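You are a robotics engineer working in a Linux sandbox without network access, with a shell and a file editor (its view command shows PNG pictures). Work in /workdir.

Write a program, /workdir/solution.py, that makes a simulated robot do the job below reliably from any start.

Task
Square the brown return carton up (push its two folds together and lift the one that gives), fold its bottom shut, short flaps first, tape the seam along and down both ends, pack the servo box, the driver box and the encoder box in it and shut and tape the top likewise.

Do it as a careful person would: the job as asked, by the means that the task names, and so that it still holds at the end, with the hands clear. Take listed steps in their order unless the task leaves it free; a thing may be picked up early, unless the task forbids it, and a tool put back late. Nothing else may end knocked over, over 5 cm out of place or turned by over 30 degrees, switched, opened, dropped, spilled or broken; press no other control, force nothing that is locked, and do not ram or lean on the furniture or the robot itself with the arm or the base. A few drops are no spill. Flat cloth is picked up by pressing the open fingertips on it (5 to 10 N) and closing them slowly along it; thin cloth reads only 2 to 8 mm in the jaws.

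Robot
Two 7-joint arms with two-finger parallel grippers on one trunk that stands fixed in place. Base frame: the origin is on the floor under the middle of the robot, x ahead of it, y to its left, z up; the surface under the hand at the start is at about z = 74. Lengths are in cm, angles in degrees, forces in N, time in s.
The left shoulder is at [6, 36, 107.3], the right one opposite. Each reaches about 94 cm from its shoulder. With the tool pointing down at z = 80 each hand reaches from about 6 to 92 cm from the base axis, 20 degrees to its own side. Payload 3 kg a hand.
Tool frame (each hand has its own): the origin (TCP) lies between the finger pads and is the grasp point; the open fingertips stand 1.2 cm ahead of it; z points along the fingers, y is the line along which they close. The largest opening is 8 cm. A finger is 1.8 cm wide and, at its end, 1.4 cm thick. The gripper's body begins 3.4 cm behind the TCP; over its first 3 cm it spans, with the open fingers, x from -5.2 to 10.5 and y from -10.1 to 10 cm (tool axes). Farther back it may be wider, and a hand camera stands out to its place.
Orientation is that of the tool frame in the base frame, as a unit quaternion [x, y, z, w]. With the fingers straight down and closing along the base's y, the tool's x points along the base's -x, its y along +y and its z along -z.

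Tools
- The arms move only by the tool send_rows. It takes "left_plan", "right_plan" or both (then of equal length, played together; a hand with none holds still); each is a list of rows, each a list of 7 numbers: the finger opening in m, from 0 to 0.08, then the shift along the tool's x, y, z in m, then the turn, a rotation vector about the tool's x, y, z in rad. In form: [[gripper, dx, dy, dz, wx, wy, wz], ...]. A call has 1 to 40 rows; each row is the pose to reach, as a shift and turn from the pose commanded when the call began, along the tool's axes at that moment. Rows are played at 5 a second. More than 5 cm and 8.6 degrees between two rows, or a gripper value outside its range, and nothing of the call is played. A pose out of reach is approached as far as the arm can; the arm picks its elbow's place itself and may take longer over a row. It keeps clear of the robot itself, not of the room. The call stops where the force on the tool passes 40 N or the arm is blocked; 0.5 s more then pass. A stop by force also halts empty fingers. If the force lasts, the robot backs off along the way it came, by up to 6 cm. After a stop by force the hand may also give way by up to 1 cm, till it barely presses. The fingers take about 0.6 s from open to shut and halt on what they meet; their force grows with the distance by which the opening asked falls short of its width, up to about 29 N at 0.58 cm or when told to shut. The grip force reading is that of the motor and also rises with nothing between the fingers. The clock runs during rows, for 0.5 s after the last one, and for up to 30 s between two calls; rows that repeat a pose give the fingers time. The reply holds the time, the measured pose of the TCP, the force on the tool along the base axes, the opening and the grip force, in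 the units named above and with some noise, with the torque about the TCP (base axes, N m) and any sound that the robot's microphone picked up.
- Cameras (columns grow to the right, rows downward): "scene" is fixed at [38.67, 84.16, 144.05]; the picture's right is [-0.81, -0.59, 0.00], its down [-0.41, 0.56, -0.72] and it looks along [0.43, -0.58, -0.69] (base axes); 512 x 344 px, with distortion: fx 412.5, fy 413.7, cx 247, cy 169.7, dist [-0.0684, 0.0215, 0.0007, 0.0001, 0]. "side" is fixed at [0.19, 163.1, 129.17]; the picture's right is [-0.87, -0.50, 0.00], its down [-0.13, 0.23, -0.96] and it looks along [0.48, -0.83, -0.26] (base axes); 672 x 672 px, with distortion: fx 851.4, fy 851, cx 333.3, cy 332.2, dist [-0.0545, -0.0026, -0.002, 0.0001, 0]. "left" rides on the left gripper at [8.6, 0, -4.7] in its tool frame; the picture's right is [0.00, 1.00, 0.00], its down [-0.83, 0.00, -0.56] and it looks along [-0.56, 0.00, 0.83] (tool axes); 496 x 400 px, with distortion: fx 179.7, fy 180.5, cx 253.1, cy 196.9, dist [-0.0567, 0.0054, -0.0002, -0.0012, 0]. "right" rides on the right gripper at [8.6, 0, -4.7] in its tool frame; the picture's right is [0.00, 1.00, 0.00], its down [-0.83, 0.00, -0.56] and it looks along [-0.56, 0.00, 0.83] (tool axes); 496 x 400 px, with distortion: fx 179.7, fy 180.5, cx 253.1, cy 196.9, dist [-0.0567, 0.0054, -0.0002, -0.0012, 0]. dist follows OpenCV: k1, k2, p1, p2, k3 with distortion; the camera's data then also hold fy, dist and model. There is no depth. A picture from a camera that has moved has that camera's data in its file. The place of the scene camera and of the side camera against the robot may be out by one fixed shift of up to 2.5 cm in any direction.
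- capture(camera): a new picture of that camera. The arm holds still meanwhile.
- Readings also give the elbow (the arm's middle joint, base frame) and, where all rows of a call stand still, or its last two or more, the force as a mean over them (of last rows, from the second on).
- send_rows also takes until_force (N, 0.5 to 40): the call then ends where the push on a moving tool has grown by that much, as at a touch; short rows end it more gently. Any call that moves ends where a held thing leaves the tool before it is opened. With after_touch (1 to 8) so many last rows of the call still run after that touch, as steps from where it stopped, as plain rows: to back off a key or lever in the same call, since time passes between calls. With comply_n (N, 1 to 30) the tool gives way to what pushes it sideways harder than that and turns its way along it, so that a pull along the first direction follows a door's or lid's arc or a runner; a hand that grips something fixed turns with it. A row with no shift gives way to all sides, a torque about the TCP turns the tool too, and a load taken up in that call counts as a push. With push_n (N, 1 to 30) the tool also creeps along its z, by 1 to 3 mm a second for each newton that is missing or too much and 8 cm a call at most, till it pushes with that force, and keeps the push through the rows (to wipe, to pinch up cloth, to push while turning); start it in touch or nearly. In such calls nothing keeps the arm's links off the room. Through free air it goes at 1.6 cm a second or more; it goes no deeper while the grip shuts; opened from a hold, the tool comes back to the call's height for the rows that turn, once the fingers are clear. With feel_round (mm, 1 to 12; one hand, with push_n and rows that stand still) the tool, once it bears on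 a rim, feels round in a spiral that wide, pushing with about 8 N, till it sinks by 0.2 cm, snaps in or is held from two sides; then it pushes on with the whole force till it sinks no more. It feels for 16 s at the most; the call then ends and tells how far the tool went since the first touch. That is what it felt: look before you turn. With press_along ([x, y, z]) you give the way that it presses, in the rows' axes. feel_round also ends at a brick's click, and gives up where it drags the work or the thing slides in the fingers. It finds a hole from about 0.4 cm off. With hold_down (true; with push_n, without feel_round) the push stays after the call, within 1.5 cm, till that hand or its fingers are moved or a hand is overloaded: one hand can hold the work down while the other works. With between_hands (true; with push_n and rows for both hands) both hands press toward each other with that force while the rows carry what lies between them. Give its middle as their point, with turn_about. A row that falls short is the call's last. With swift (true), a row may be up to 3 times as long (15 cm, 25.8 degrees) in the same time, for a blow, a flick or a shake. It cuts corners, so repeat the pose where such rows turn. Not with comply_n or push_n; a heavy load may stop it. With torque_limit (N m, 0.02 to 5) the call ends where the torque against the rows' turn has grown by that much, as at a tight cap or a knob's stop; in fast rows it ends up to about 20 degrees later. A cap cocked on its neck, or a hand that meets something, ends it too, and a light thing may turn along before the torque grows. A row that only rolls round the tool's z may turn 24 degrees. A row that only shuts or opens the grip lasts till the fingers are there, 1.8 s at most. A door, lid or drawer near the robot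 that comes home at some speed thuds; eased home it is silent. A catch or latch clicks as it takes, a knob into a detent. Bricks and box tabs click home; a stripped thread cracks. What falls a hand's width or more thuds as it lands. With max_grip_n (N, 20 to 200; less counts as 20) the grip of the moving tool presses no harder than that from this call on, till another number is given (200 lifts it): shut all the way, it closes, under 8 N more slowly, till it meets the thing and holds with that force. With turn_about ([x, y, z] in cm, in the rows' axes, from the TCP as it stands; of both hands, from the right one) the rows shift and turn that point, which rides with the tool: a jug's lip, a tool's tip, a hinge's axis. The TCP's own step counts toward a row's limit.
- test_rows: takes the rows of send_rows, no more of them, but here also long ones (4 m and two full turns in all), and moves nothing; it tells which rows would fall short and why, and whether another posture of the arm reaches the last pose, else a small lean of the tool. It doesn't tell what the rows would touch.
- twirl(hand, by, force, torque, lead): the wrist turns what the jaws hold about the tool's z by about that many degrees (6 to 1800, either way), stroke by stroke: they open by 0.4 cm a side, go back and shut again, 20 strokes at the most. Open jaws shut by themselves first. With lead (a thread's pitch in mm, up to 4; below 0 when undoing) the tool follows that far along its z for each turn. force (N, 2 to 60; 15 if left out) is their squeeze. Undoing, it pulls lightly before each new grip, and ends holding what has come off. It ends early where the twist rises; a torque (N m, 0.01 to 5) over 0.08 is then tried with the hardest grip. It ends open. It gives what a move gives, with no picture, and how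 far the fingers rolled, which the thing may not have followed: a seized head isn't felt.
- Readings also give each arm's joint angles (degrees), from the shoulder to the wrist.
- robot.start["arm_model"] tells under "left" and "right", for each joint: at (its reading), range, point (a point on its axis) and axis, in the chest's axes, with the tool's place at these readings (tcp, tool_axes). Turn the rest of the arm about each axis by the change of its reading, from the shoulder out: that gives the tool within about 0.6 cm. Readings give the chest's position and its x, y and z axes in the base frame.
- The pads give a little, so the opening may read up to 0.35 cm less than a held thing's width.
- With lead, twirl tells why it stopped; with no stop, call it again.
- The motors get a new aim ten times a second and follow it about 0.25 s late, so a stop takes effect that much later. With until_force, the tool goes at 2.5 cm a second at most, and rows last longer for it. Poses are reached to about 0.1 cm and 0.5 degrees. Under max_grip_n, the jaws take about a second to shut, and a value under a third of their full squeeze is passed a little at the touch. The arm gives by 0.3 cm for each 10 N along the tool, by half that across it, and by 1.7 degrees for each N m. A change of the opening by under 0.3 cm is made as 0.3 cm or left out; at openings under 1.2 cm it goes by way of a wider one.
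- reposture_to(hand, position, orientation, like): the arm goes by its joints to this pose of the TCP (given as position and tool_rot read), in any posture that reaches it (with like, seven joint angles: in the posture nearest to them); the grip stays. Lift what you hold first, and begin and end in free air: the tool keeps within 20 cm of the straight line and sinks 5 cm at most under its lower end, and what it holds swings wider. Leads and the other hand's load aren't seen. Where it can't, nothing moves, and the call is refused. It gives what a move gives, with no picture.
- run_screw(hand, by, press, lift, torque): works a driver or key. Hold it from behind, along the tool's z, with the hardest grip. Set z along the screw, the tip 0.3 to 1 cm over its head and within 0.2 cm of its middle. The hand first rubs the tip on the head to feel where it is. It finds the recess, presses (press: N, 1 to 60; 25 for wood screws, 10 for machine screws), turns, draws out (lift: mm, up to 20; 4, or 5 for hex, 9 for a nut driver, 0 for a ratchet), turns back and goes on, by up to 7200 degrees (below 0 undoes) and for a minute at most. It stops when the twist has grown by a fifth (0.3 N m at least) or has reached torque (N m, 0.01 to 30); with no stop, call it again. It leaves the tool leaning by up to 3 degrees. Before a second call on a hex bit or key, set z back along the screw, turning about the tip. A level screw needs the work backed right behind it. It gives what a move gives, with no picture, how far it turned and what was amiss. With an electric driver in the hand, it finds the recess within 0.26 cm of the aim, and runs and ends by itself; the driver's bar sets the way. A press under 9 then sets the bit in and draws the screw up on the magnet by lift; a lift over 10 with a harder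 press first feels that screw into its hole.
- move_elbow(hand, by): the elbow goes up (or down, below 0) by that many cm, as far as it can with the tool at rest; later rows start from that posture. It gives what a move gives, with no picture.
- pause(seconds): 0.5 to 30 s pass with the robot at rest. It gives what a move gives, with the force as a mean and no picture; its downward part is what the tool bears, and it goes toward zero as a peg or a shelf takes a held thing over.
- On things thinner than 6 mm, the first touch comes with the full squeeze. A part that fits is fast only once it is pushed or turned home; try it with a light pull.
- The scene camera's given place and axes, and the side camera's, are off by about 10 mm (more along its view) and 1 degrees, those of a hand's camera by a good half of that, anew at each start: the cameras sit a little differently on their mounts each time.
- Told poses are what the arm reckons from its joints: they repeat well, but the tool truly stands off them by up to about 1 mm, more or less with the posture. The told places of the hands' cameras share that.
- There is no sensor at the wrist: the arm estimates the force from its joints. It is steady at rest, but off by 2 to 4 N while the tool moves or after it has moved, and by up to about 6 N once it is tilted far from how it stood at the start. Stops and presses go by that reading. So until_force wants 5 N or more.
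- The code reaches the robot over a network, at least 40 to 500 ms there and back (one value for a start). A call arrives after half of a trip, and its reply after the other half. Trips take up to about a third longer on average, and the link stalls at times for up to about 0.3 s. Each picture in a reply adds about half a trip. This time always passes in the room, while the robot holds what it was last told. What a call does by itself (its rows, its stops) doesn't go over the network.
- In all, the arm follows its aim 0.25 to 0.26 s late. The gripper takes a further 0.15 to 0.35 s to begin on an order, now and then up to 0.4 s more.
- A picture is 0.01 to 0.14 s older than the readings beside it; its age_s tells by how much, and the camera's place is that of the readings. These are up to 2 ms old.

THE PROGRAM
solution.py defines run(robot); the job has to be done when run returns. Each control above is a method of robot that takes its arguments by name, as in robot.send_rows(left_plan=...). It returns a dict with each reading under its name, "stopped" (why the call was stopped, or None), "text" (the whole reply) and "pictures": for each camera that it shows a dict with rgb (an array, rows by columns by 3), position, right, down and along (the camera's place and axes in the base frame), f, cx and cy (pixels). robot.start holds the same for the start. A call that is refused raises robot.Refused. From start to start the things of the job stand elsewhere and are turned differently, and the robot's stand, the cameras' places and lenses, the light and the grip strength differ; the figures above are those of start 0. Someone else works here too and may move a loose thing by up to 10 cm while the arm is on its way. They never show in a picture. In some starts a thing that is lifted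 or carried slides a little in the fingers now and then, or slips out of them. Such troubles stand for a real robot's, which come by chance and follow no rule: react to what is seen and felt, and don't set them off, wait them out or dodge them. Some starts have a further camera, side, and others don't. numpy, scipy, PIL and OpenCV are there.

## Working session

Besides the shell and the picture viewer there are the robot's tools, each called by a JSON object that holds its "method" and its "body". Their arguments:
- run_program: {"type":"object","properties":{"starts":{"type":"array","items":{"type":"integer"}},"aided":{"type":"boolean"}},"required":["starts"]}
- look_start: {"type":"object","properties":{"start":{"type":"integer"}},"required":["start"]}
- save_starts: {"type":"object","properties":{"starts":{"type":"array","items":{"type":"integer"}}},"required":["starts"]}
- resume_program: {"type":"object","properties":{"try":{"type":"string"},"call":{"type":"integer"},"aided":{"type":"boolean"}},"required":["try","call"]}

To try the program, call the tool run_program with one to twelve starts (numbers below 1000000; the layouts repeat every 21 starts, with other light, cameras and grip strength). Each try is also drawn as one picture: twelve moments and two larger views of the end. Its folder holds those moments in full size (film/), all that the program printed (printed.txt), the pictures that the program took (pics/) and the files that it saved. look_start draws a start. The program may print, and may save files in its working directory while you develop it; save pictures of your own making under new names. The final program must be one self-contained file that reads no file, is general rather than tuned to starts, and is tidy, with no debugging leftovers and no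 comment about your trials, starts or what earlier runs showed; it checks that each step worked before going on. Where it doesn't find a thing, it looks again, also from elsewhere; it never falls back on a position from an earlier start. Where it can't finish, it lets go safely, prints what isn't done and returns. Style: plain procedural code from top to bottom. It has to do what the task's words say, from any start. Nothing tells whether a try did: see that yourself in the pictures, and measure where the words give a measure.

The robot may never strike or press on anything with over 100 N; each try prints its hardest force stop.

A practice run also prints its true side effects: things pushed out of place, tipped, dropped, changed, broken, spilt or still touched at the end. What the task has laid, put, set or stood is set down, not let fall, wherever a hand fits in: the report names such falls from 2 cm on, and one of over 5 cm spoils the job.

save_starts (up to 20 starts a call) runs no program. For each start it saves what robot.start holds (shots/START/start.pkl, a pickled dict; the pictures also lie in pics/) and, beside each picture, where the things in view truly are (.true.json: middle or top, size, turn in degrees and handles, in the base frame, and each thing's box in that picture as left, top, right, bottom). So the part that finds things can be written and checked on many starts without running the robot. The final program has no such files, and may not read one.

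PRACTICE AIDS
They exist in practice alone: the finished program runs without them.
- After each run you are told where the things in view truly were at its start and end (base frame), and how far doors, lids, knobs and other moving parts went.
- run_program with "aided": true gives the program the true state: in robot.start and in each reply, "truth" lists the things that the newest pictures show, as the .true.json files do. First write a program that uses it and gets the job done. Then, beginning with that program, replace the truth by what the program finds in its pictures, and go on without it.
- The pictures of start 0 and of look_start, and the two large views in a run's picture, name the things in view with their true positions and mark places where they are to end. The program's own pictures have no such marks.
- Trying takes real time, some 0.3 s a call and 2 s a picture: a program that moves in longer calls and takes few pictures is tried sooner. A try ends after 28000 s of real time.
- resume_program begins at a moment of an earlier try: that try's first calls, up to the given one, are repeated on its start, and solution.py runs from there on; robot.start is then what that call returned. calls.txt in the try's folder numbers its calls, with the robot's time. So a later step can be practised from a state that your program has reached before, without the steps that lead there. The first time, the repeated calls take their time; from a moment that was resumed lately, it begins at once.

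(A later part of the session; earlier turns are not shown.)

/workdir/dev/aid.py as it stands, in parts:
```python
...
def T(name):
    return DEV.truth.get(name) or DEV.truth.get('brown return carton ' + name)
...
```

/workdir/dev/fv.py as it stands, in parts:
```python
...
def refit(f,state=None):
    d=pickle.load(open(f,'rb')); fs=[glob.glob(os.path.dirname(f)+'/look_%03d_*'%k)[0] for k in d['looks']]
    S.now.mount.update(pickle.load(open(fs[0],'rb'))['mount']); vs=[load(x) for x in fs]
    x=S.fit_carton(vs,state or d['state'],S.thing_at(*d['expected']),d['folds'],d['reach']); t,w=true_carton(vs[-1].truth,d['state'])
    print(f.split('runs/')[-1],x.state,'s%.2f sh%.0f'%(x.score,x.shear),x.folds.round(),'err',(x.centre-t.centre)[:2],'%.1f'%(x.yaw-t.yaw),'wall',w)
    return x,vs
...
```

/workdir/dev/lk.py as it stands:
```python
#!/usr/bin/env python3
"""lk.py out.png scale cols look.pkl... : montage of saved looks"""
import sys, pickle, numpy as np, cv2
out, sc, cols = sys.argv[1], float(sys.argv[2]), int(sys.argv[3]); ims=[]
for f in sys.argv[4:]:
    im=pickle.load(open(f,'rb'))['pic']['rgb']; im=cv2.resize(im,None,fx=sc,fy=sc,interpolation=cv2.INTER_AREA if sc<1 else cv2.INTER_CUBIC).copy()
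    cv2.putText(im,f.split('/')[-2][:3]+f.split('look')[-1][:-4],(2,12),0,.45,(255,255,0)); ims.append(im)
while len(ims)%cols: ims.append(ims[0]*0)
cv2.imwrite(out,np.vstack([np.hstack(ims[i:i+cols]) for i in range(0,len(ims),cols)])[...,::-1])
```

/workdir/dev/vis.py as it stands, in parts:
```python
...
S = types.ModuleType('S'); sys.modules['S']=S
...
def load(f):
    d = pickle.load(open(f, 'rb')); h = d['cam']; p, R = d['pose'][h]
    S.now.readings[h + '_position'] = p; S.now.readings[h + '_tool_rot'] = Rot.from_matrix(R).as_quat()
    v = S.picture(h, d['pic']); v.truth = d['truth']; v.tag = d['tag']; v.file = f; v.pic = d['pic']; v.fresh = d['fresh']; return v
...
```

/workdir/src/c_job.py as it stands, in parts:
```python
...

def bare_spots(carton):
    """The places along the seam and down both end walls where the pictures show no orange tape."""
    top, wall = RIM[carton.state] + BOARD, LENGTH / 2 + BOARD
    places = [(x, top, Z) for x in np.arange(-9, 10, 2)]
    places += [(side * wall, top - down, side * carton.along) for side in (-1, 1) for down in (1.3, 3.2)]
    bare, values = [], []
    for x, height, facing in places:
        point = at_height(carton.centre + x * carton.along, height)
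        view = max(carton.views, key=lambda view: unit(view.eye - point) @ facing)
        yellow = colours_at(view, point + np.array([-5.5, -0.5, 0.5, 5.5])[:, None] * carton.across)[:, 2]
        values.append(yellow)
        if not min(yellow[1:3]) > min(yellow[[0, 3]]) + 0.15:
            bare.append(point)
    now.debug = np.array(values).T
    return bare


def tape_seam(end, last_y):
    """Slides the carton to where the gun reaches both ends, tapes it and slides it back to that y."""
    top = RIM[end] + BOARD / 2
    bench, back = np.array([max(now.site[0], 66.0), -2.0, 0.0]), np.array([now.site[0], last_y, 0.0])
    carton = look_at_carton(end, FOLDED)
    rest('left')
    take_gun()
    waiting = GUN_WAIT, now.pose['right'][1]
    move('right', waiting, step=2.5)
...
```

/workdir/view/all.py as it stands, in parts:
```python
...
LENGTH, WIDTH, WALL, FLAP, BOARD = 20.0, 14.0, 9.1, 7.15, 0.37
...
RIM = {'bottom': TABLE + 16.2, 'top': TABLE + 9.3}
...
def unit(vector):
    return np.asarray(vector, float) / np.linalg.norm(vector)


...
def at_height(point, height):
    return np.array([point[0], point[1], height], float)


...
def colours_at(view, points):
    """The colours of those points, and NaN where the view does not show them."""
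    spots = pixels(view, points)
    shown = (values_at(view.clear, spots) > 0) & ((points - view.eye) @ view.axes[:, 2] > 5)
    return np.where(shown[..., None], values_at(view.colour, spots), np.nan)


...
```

```bash
cd /workdir && grep -h "found inside" runs/05*/log.txt runs/06*/log.txt; ls runs | tail -22; dev/sm 05[6-8]; cat dev/tv.py; nproc; df -h /workdir | tail -1; du -sh runs
```

```text
051_start6
052_start6
053_start6
054_start0
054_start1
054_start2
054_start3
055_start0
055_start2
056_start0
056_start2
057_start2
058_start0
058_start1
058_start20
058_start3
058_start4
058_start5
059_start5
060_start5
061_start5
062_start3
056_start0 12 opening its top t=595 dri78 enc73 tap85 fla82 ope44 bot54 hal55 top57 ser90
  E@5   carton open [68.35 15.03] 90 sh-1 s0.44 [] err [ 0.1  -0.94] -2.2
  E@5   carton open [68.17 14.96] 91 sh0 s0.48 [] err [-0.07 -1.01] -1.4
  T@12 call 260: stopped in row 5 (left hand): the held thing left the tool; the commanded pose is now the measured one
056_start2 15 packing the encoder box t=752 enc82 tap90 fla75 ope49 bot54 hal52 top68 ser87 dri85
  B@8   bare 1 
  T@15 call 319: stopped in row 9 (left hand): the force on the tool passed its limit at 50 N (the readings are from af
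057_start2 16 experiment t=802 top70
058_start0 11 standing it upright t=566 dri78 enc67 tap83 fla84 ope58 bot52 hal56 top54
  E@3   found encoder box [ 78.52 -17.89] -147 s0.69 err [-0.38 -0.09] -4.2
  T@3 call 43: the fingers came down on the encoder box
  T@11 call 256: the right hand fell short of its place
  T@11 call 271: the right hand fell short of its place
  T@11 call 286: the right hand fell short of its place
058_start1 8 folding its bottom shut t=259 ser86 tap85 fla64 ope58 bot54
  S@8 185 put_down:744 R77 ng left the tool; the commanded pose is now the measured one
  T@8 call 185: stopped in row 12 (right hand): the held thing left the tool; the commanded pose is now the measured o
  T@8 call 283: the tape gun was not found
  T@8 call 376: the tape gun was not found
058_start20 11 standing it upright t=623 enc79 tap91 fla74 ope62 bot55 hal59 top55
  T@3 call 29: stopped in row 6 (right hand): the held thing left the tool; the commanded pose is now the measured on
  T@5 call 97: the flat carton would not slide to its place
  B@8   bare 2 
  T@11 call 278: the right hand fell short of its place
  T@11 call 286: the right hand fell short of its place
  T@11 call 294: the right hand fell short of its place
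058_start3 11 standing it upright t=553 dri88 tap92 fla79 ope63 bot58 hal61 top60
  B@8   bare 2 
  T@11 call 233: the right hand fell short of its place
  T@11 call 241: the right hand fell short of its place
  T@11 call 249: the right hand fell short of its place
058_start4 5 laying the tape gun ready t=107 enc77 tap89 fla72
  T@5 call 77: the folds did not give
  S@5 78 rest:225 L58.0,45 63.5,1.2,76.9 F2,-2,-1 o4.00 | C62.7,27.0,74.2_y-89_t0 thud 
  T@5 call 170: the flat carton was not found
  T@5 call 259: the flat carton was not found
058_start5 5 laying the tape gun ready t=156 enc61 tap93 fla57
  T@3 call 29: the jaws missed the encoder box
  E@3   found encoder box [ 60.38 -18.41] -5 s0.61 err [-0.12 -0.41] -4.9
  E@5   found flat carton [64.09 18.59] -89 s0.79 err [-3.39 -7.68] -6.7
  T@5 call 91: the folds did not give
  S@5 92 rest:225 L58.0,45 45.3,105.9 F0,-2,1 R64.4,1.7,77.0 F1,0,-0 o4.00 | lw=4 thud 
  E@5   found flat carton [63.37 20.26] -85 s0.57 err [-4.11 -6.  ] -3.5
  E@5   found flat carton [63.36 18.08] -89 s0.67 err [-4.11 -8.19] -7.5
  T@5 call 119: stopped in row 16 (left hand): the force on the tool passed its limit at 49 N (the readings are from a
  E@5   found flat carton [65.28 19.97] -87 s0.74 err [-2.19 -6.3 ] -5.2
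  E@5   found flat carton [63.26 18.01] -90 s0.81 err [-4.21 -8.26] -8.4
"""tv.py out run... : unrolled seam pictures from the last fit with tape"""
exec(open('/workdir/dev/fv.py').read().split("if __name__")[0])
from scipy.ndimage import map_coordinates
ims=[]
for f in sys.argv[2:]:
    x,vs=refit(f); top=S.RIM[x.state]+S.BOARD; wall=10.37
    s,a=np.meshgrid(np.arange(-wall-8,wall+8,.08),np.arange(7,-7,-.08))
    P=x.centre+np.clip(s,-wall,wall)[...,None]*x.along+a[...,None]*x.across+(top-np.maximum(abs(s)-wall,0))[...,None]*S.Z
    im=np.zeros(P.shape)
    for v in vs:
        side=np.sign((v.eye-x.centre)@x.along); z=S.pixels(v,P); m=s*side>0
        im[m]=np.stack([map_coordinates(v.rgb[...,k],[z.imag,z.real],order=1) for k in range(3)],-1)[m]
    print([im[int((7-aa)/.08)-5:int((7-aa)/.08)+5,int((8-3)/.08)-5:int((8-3)/.08)+5].mean((0,1)).round() for aa in (5,0,-5)])
    ims.append(np.clip(255*(np.maximum(im,0)/200)**.5,0,255).astype(np.uint8))
montage(sys.argv[1],ims,2)
2
/dev/vda        252G  2.7G   79G   4% /
1.2G	runs
```

```bash
cd /workdir && cat dev/fv.py && python - <<'E'
import re
p='src/c_job.py'; s=open(p).read()
a=s.index('def bare_spots'); b=s.index('def tape_seam')
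s=s[:a]+'''def tape_contrast(carton):
    """How much the seam differs in hue from the board beside it, up one end wall, along it and down the other."""
    top, wall = RIM[carton.state] + BOARD, LENGTH / 2 + BOARD
    places = [(-wall, top - down, -carton.along) for down in (3.6, 1.5)] + [(x, top, Z) for x in np.arange(-9, 10, 2)]
    places += [(wall, top - down, carton.along) for down in (1.5, 3.6)]
    contrast = []
    for x, height, facing in places:
        point = at_height(carton.centre + x * carton.along, height)
        view = max(carton.views, key=lambda view: unit(view.eye - point) @ facing)
        on, beside = (colours_at(view, point + np.outer(np.r_[offsets, -offsets], carton.across))[:, 1:].mean(axis=0)
                      for offsets in (np.linspace(0.4, 1.4, 6), np.linspace(4.0, 5.5, 6)))
        contrast.append(abs(on - beside).sum())
    return np.nan_to_num(contrast)


'''+s[b:]
open(p,'w').write(s)
E
cat > dev/t6.py <<'E'
exec(open('/workdir/dev/fv.py').read().split("if __name__")[0])
for run in sys.argv[1:]:
  for f in sorted(glob.glob(run+'/fit_*.pkl')):
    d=pickle.load(open(f,'rb'))
    if tuple(d['folds'])==S.SHUT and d['expected'][1]<130:
        x,vs=refit(f); print(f[5:], x.state, '%.2f'%x.score, (100*S.tape_contrast(x)).round().astype(int))
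E
python dev/t6.py runs/056* runs/058* runs/053*
```

```text
"""fv.py out.png scale fit.pkl... : redo carton fits offline and draw them"""
exec(open('/workdir/dev/vis.py').read())
def true_carton(tr,state):
    T=lambda n: tr.get(n) or tr.get('brown return carton '+n)
    t = T('brown return carton'); yaw = 90 + S.wrapped(t['yaw'] - 90, 180)
    if yaw < 30: yaw += 180
    c = np.array(t['centre']); ac = np.cross(S.heading(yaw), S.Z)
    if state == 'bottom': c = c + 7.18 * ac
    if state == 'top': c = c - 7.18 * ac
    if T('left wall'): c = c - S.heading(t['yaw']) * 7 * S.sin(T('left wall')['now'] - 90)
    return S.thing_at(c, yaw), T('left wall') and T('left wall')['now']
def refit(f,state=None):
    d=pickle.load(open(f,'rb')); fs=[glob.glob(os.path.dirname(f)+'/look_%03d_*'%k)[0] for k in d['looks']]
    S.now.mount.update(pickle.load(open(fs[0],'rb'))['mount']); vs=[load(x) for x in fs]
    x=S.fit_carton(vs,state or d['state'],S.thing_at(*d['expected']),d['folds'],d['reach']); t,w=true_carton(vs[-1].truth,d['state'])
    print(f.split('runs/')[-1],x.state,'s%.2f sh%.0f'%(x.score,x.shear),x.folds.round(),'err',(x.centre-t.centre)[:2],'%.1f'%(x.yaw-t.yaw),'wall',w)
    return x,vs
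if __name__=='__main__':
    ims=[]
    for f in sys.argv[3:]:
        x,vs=refit(f)
        b=S.placed(S.carton_shape(x.state),np.r_[x.centre[:2],x.yaw,x.shear,x.folds])
        for v in vs:
            sc=int(sys.argv[2]); ims.append(draw(v,S.on_blocks(b,S.outline(v,b,.7))[0],sc)[50*sc:290*sc,130*sc:380*sc])
    if sys.argv[1]!='-': montage(sys.argv[1],ims,2)
056_start0/fit_046.pkl bottom s0.64 sh1 [102.  95. 100.  65.] err [ 0.03 -0.27] -0.7 wall 89.8
056_start0/fit_046.pkl bottom 0.64 [26 29 68 68 67 67 68 70 72 70 72 72 62 61]
056_start2/fit_042.pkl bottom s0.54 sh2 [84. 89. 90. 76.] err [-0.15 -0.14] -0.1 wall 89.8
056_start2/fit_042.pkl bottom 0.54 [14  6 66 64 60 62 64 68 68 68 70 71 58 57]
058_start0/fit_048.pkl bottom s0.60 sh-1 [85. 84. 92. 90.] err [-0.11  0.01] 0.2 wall 89.6
058_start0/fit_048.pkl bottom 0.60 [40 40 68 68 67 68 68 71 70 72 72 72 55 53]
058_start0/fit_052.pkl bottom s0.57 sh-3 [87. 97. 92. 92.] err [-0.34 -0.1 ] -1.8 wall 89.6
058_start0/fit_052.pkl bottom 0.57 [33 33 70 68 67 66 66 66 65 66 66 69 58 57]
058_start1/fit_042.pkl bottom s0.60 sh2 [ 86.  91. 119. 105.] err [0.05 0.11] -0.1 wall 88.8
058_start1/fit_042.pkl bottom 0.60 [28 28 79 79 80 78 78 83 81 79 83 80 55 55]
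058_start20/fit_050.pkl bottom s0.56 sh2 [85. 73. 89. 78.] err [0.01 0.01] 0.3 wall 89.8
058_start20/fit_050.pkl bottom 0.56 [35 11 74 75 73 77 79 78 78 79 81 82 68 67]
058_start20/fit_052.pkl bottom s0.55 sh0 [89. 85. 98. 95.] err [-0.14  0.45] 0.6 wall 89.8
058_start20/fit_052.pkl bottom 0.55 [23 21 77 78 75 78 74 79 78 82 82 83 56 53]
058_start20/fit_056.pkl bottom s0.60 sh-1 [91. 88. 93. 64.] err [0.13 0.26] 1.0 wall 89.8
058_start20/fit_056.pkl bottom 0.60 [12 10 76 74 75 72 75 79 77 80 82 81 58 55]
058_start3/fit_040.pkl bottom s0.66 sh-0 [100.  88.  97. 101.] err [-0.05  0.  ] 0.5 wall 90.0
058_start3/fit_040.pkl bottom 0.66 [11  4 60 66 65 67 69 69 68 71 73 73 72 69]
058_start3/fit_042.pkl bottom s0.68 sh1 [ 90.  90. 101. 104.] err [-0.1 -0.2] -0.1 wall 90.0
058_start3/fit_042.pkl bottom 0.68 [24 30 70 70 69 66 68 72 69 68 73 73 59 59]
058_start3/fit_046.pkl bottom s0.59 sh-0 [83. 84. 90. 90.] err [-0.11  0.22] -0.2 wall 90.0
058_start3/fit_046.pkl bottom 0.59 [26 28 66 65 65 64 64 66 67 66 67 72 57 55]
```

```bash
cd /workdir && python dev/tv.py view/tv.png runs/058_start3/fit_040.pkl runs/058_start3/fit_042.pkl runs/056_start2/fit_042.pkl runs/058_start20/fit_056.pkl && python dev/lk.py view/lk.png 2 2 runs/058_start3/look_040* runs/058_start3/look_042*
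```

```text
058_start3/fit_040.pkl bottom s0.66 sh-0 [100.  88.  97. 101.] err [-0.05  0.  ] 0.5 wall 90.0
[array([97., 75., 56.]), array([76., 62., 48.]), array([65., 48., 33.])]
058_start3/fit_042.pkl bottom s0.68 sh1 [ 90.  90. 101. 104.] err [-0.1 -0.2] -0.1 wall 90.0
[array([67., 40., 22.]), array([78., 43., 20.]), array([66., 40., 22.])]
056_start2/fit_042.pkl bottom s0.54 sh2 [84. 89. 90. 76.] err [-0.15 -0.14] -0.1 wall 89.8
[array([72., 59., 49.]), array([69., 48., 39.]), array([49., 31., 18.])]
058_start20/fit_056.pkl bottom s0.60 sh-1 [91. 88. 93. 64.] err [0.13 0.26] 1.0 wall 89.8
[array([53., 36., 23.]), array([58., 35., 23.]), array([53., 36., 24.])]
```

View /workdir/view/tv.png

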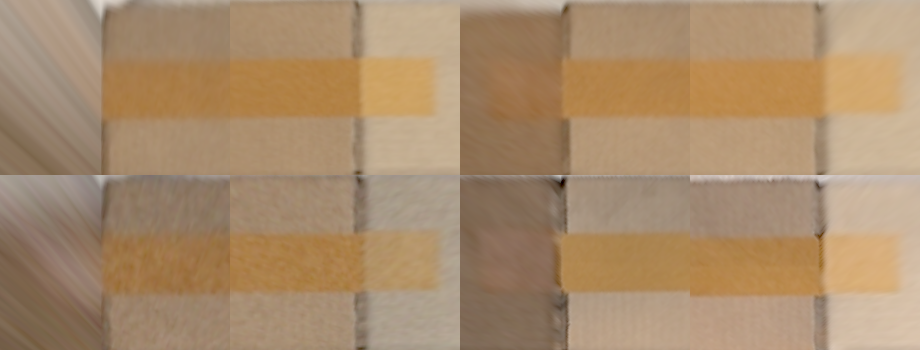

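```bash
cd /workdir && grep -E "^(39|40|41|42|43|44) " runs/058_start0/log.txt | cut -c1-170; grep -E "^ *(41|42|43|44)[ :.]" runs/058_start0/calls.txt | cut -c1-100; echo; grep -E "^(25|26|27|28|29|30) " runs/058_start5/log.txt | cut -c1-170; grep -E "^ *(25|26|27|28|29|30)[ :.]" runs/058_start5/calls.txt | cut -c1-100; echo; grep -E "^(2[6-9]|30) " runs/058_start20/log.txt | cut -c1-170;  grep -E "^ *(2[6-9]|30)[ :.]" runs/058_start20/calls.txt | cut -c1-100; echo;  grep -E "^(25[7-9]|260) " runs/056_start0/log.txt | cut -c1-170;  grep -E "^ *(25[7-9]|260)[ :.]" runs/056_start0/calls.txt | cut -c1-100; echo; grep -E "^(18[3-7]) " runs/058_start1/log.txt | cut -c1-170; grep -E "^ *(18[3-7])[ :.]" runs/058_start1/calls.txt | cut -c1-100; ls runs/058_start1 | grep -v -E "look_|fit_|state_"
```

```text
40 look_down:601 R78.2,-18.1,89.4 F0,-0,1 |   
42 pick_up:728 R78.5,-17.9,81.7 F-2,-1,-1 o7.19 | [encod_75.5,-13.0,75.7_y-143_t0]  
43 pick_up:729 R78.5,-17.9,78.6 F-0,-2,2 o7.19 | [encod_74.6,-11.6,75.7_y-142_t0]  stopped in row 9 (right hand): the force on the tool changed by as much as was asked; t
44 rest:225 |   
41 79.7 s capture
42 82.2 s send_rows
43 84.5 s send_rows
44 85.7 s send_rows

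26 pick_up:728 R76.5,-15.0,81.8 F1,1,-1 o7.21 | [encod_81.3,-15.2,75.7_y79_t0]  
27 pick_up:729 R76.5,-15.0,76.6 F1,-0,-1 o7.21 | [encod_85.4,-15.6,75.7_y79_t0]  
28 pick_up:731 R76.5,-15.0,76.6 F1,-0,-1 o0.04 | sw0.1,-6.2  
29 pick_up:732 R76.5,-15.0,76.6 F1,-0,-1 o7.23 |   
30 rest:225 |   
25 49.8 s capture
26 53.7 s send_rows
27 56.7 s send_rows
28 60.1 s send_rows
29 62.2 s send_rows
30 63.7 s send_rows

26 pick_up:728 R61.7,-13.4,81.7 F-0,1,-0 o7.20 |   
27 pick_up:729 R61.7,-13.4,76.8 F0,1,1 o7.20 |   
28 pick_up:731 R61.7,-13.4,76.7 F-0,0,0 o4.92 | [encod_61.5,-13.5,75.7_y-143_t0]  
29 put_down:744 R61.3,-14.9,81.9 F-1,0,0 o3.62 | [encod_61.5,-13.8,75.7_y-145_t0]  stopped in row 6 (right hand): the held thing left the tool; the commanded pose is now 
30 rest:225 R61.4,-14.9,81.9 F-0,-0,-0 o0.08 | sw0.1,17.8  
26 40.9 s send_rows
27 43.6 s send_rows
28 45.6 s send_rows
29 47.2 s send_rows
30 48.5 s send_rows

257 pick_up:724 L73.7,58.4,78.3 F1,-1,2 o7.39 R56.1,-18.1,105.9 F-1,-2,-1 |   
258 pick_up:726 L73.7,58.4,78.3 F1,-1,2 o5.15 | [servo_73.6,58.6,76.1_y102_t0]  
259 pack:813 L73.7,58.4,79.3 F0,-1,-4 o5.15 | [servo_73.6,58.7,77.0_y102_t0]  
260 pack:814 L73.7,58.4,92.1 F2,-0,-1 o2.62 | rb=90 [servo_73.6,58.8,76.1_y102_t0]  stopped in row 5 (left hand): the held thing left the tool; the commanded pose is now 
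257 614.7 s send_rows
258 617.1 s send_rows
259 618.1 s send_rows
260 619.9 s send_rows

183 rest:225 L58.1,45.9,106.0 F0,-1,1 q-32,-2,22 | sw17.8,0.3  
184 raise_elbow:216 L58.0,46.0,106.0 F0,-1,0 R66.0,-24.0,104.1 F-1,1,-4 o2.21 q-41,10,54 | sw17.8,0.4  
185 put_down:744 R77.5,-12.5,84.9 F-1,-1,1 o0.00 q-7,51,32 | sw12.6,-7.0 thud stopped in row 12 (right hand): the held thing left the tool; the commanded pose is now the 
186 rest:225 | sw11.9,-7.2  
187 rest:225 R56.0,-17.9,106.0 F0,0,1 q-37,-4,56 | [red t_77.2,-18.6,76.7_y41_t176]  
183 431.5 s send_rows
184 432.9 s reposture_to
185 435.8 s send_rows
186 437.0 s send_rows
187 440.0 s send_rows
calls.txt
film
film.png
log.txt
pics
printed.txt
solution.py
```

```bash
cd /workdir && grep -E "sw[0-9-]" runs/058_start1/log.txt | sed -E 's/^([0-9]+) ([a-z_]+).*(R[0-9][^|]*)?\|.*(sw[^ ]*).*/\1 \2 \4/' | tr '\n' ';' | cut -c1-900; echo; python - <<'E'
import glob,pickle,numpy as np
np.set_printoptions(precision=2,suppress=True)
for run in ('058_start1','058_start0','058_start3'):
  for f in sorted(glob.glob('/workdir/runs/%s/look_*'%run)):
    d=pickle.load(open(f,'rb')); t=d['truth'].get('red tape gun')
    if t and t['centre'][2]>80:
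        p,R=d['pose']['right']; print(run,d['call'],'red tape gun' in d['fresh'],R.T@(np.array(t['centre'])-p),R.T@(np.array(t['handles'][0])-p))
E
cat runs/058_start1/printed.txt | head -20
```

```text
44 pick_up sw16.5,0.3;45 take_gun sw16.3,0.2;46 put_down sw16.0,0.3;47 put_down sw16.6,0.2;129 pick_up sw16.4,0.2;130 take_gun sw16.1,0.2;131 tape_seam sw16.8,0.3;135 lift_off sw16.1,0.2;136 carton_views sw16.7,0.2;140 press_flaps sw16.8,0.3;142 run_tape sw17.0,0.3;143 roll sw16.8,0.3;144 roll sw16.8,0.2;145 roll sw17.4,0.3;146 roll sw17.1,0.3;147 roll sw17.0,0.3;149 roll sw16.7,0.4;150 roll sw17.3,0.4;151 run_tape sw16.6,0.4;152 run_tape sw17.4,0.4;153 run_tape sw16.9,0.4;154 roll sw17.7,0.4;155 roll sw17.3,0.3;156 roll sw17.0,0.3;157 roll sw16.8,0.3;158 run_tape sw17.4,0.4;159 run_tape sw16.8,0.4;160 roll sw17.3,0.3;161 roll sw16.9,0.4;162 roll sw17.5,0.4;163 roll sw17.1,0.3;164 roll sw17.2,0.4;165 roll sw17.3,0.3;166 lift_off sw17.3,0.4;167 rest sw17.2,0.4;168 roll sw17.0,0.3;169 tape_seam sw17.8,0.3;172 carton_views sw17.8,0.4;174 press_flaps sw17.8,0.3;175 press_flaps sw17.8,0.4;176

058_start1 137 True [-4.35  1.71  1.29] [ 4.53 -0.02 -1.38]
058_start1 139 True [-4.36  1.72  1.28] [ 4.52 -0.01 -1.39]
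058_start1 171 True [-4.44  1.76  1.38] [ 4.42 -0.   -1.36]
058_start1 173 True [-4.42  1.75  1.48] [ 4.41 -0.01 -1.36]
058_start1 180 True [-4.42  1.76  1.49] [ 4.41 -0.   -1.35]
058_start1 182 True [-4.42  1.73  1.49] [ 4.41 -0.03 -1.35]
058_start0 157 True [-4.61  1.76  1.45] [ 4.34 -0.05 -1.28]
058_start0 159 True [-4.62  1.75  1.45] [ 4.33 -0.06 -1.28]
058_start0 195 True [-4.61  1.75  1.68] [ 4.22  0.01 -1.47]
058_start0 197 True [-4.61  1.71  1.71] [ 4.21 -0.03 -1.44]
058_start0 204 True [-4.59  1.74  1.71] [ 4.23 -0.   -1.45]
058_start0 206 True [-4.6   1.71  1.71] [ 4.22 -0.03 -1.44]
058_start3 129 True [-4.12  1.7   1.2 ] [ 4.88 -0.06 -1.54]
058_start3 131 True [-4.13  1.71  1.19] [ 4.87 -0.05 -1.55]
058_start3 163 True [-4.16  1.69  1.23] [ 4.73 -0.07 -1.52]
058_start3 165 True [-4.17  1.68  1.23] [ 4.82  0.02 -1.55]
058_start3 172 True [-4.16  1.68  1.23] [ 4.83 -0.08 -1.55]
058_start3 174 True [-4.16  1.67  1.23] [ 4.83  0.01 -1.55]
058_start3 180 True [-4.17  1.68  1.23] [ 4.7   0.02 -1.6 ]
058_start3 182 True [-4.16  1.69  1.22] [ 4.8  -0.07 -1.64]
TROUBLE 8 185 stopped in row 12 (right hand): the held thing left the tool; the commanded pose is now the measured one
TROUBLE 8 283 the tape gun was not found
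TROUBLE 8 376 the tape gun was not found
```

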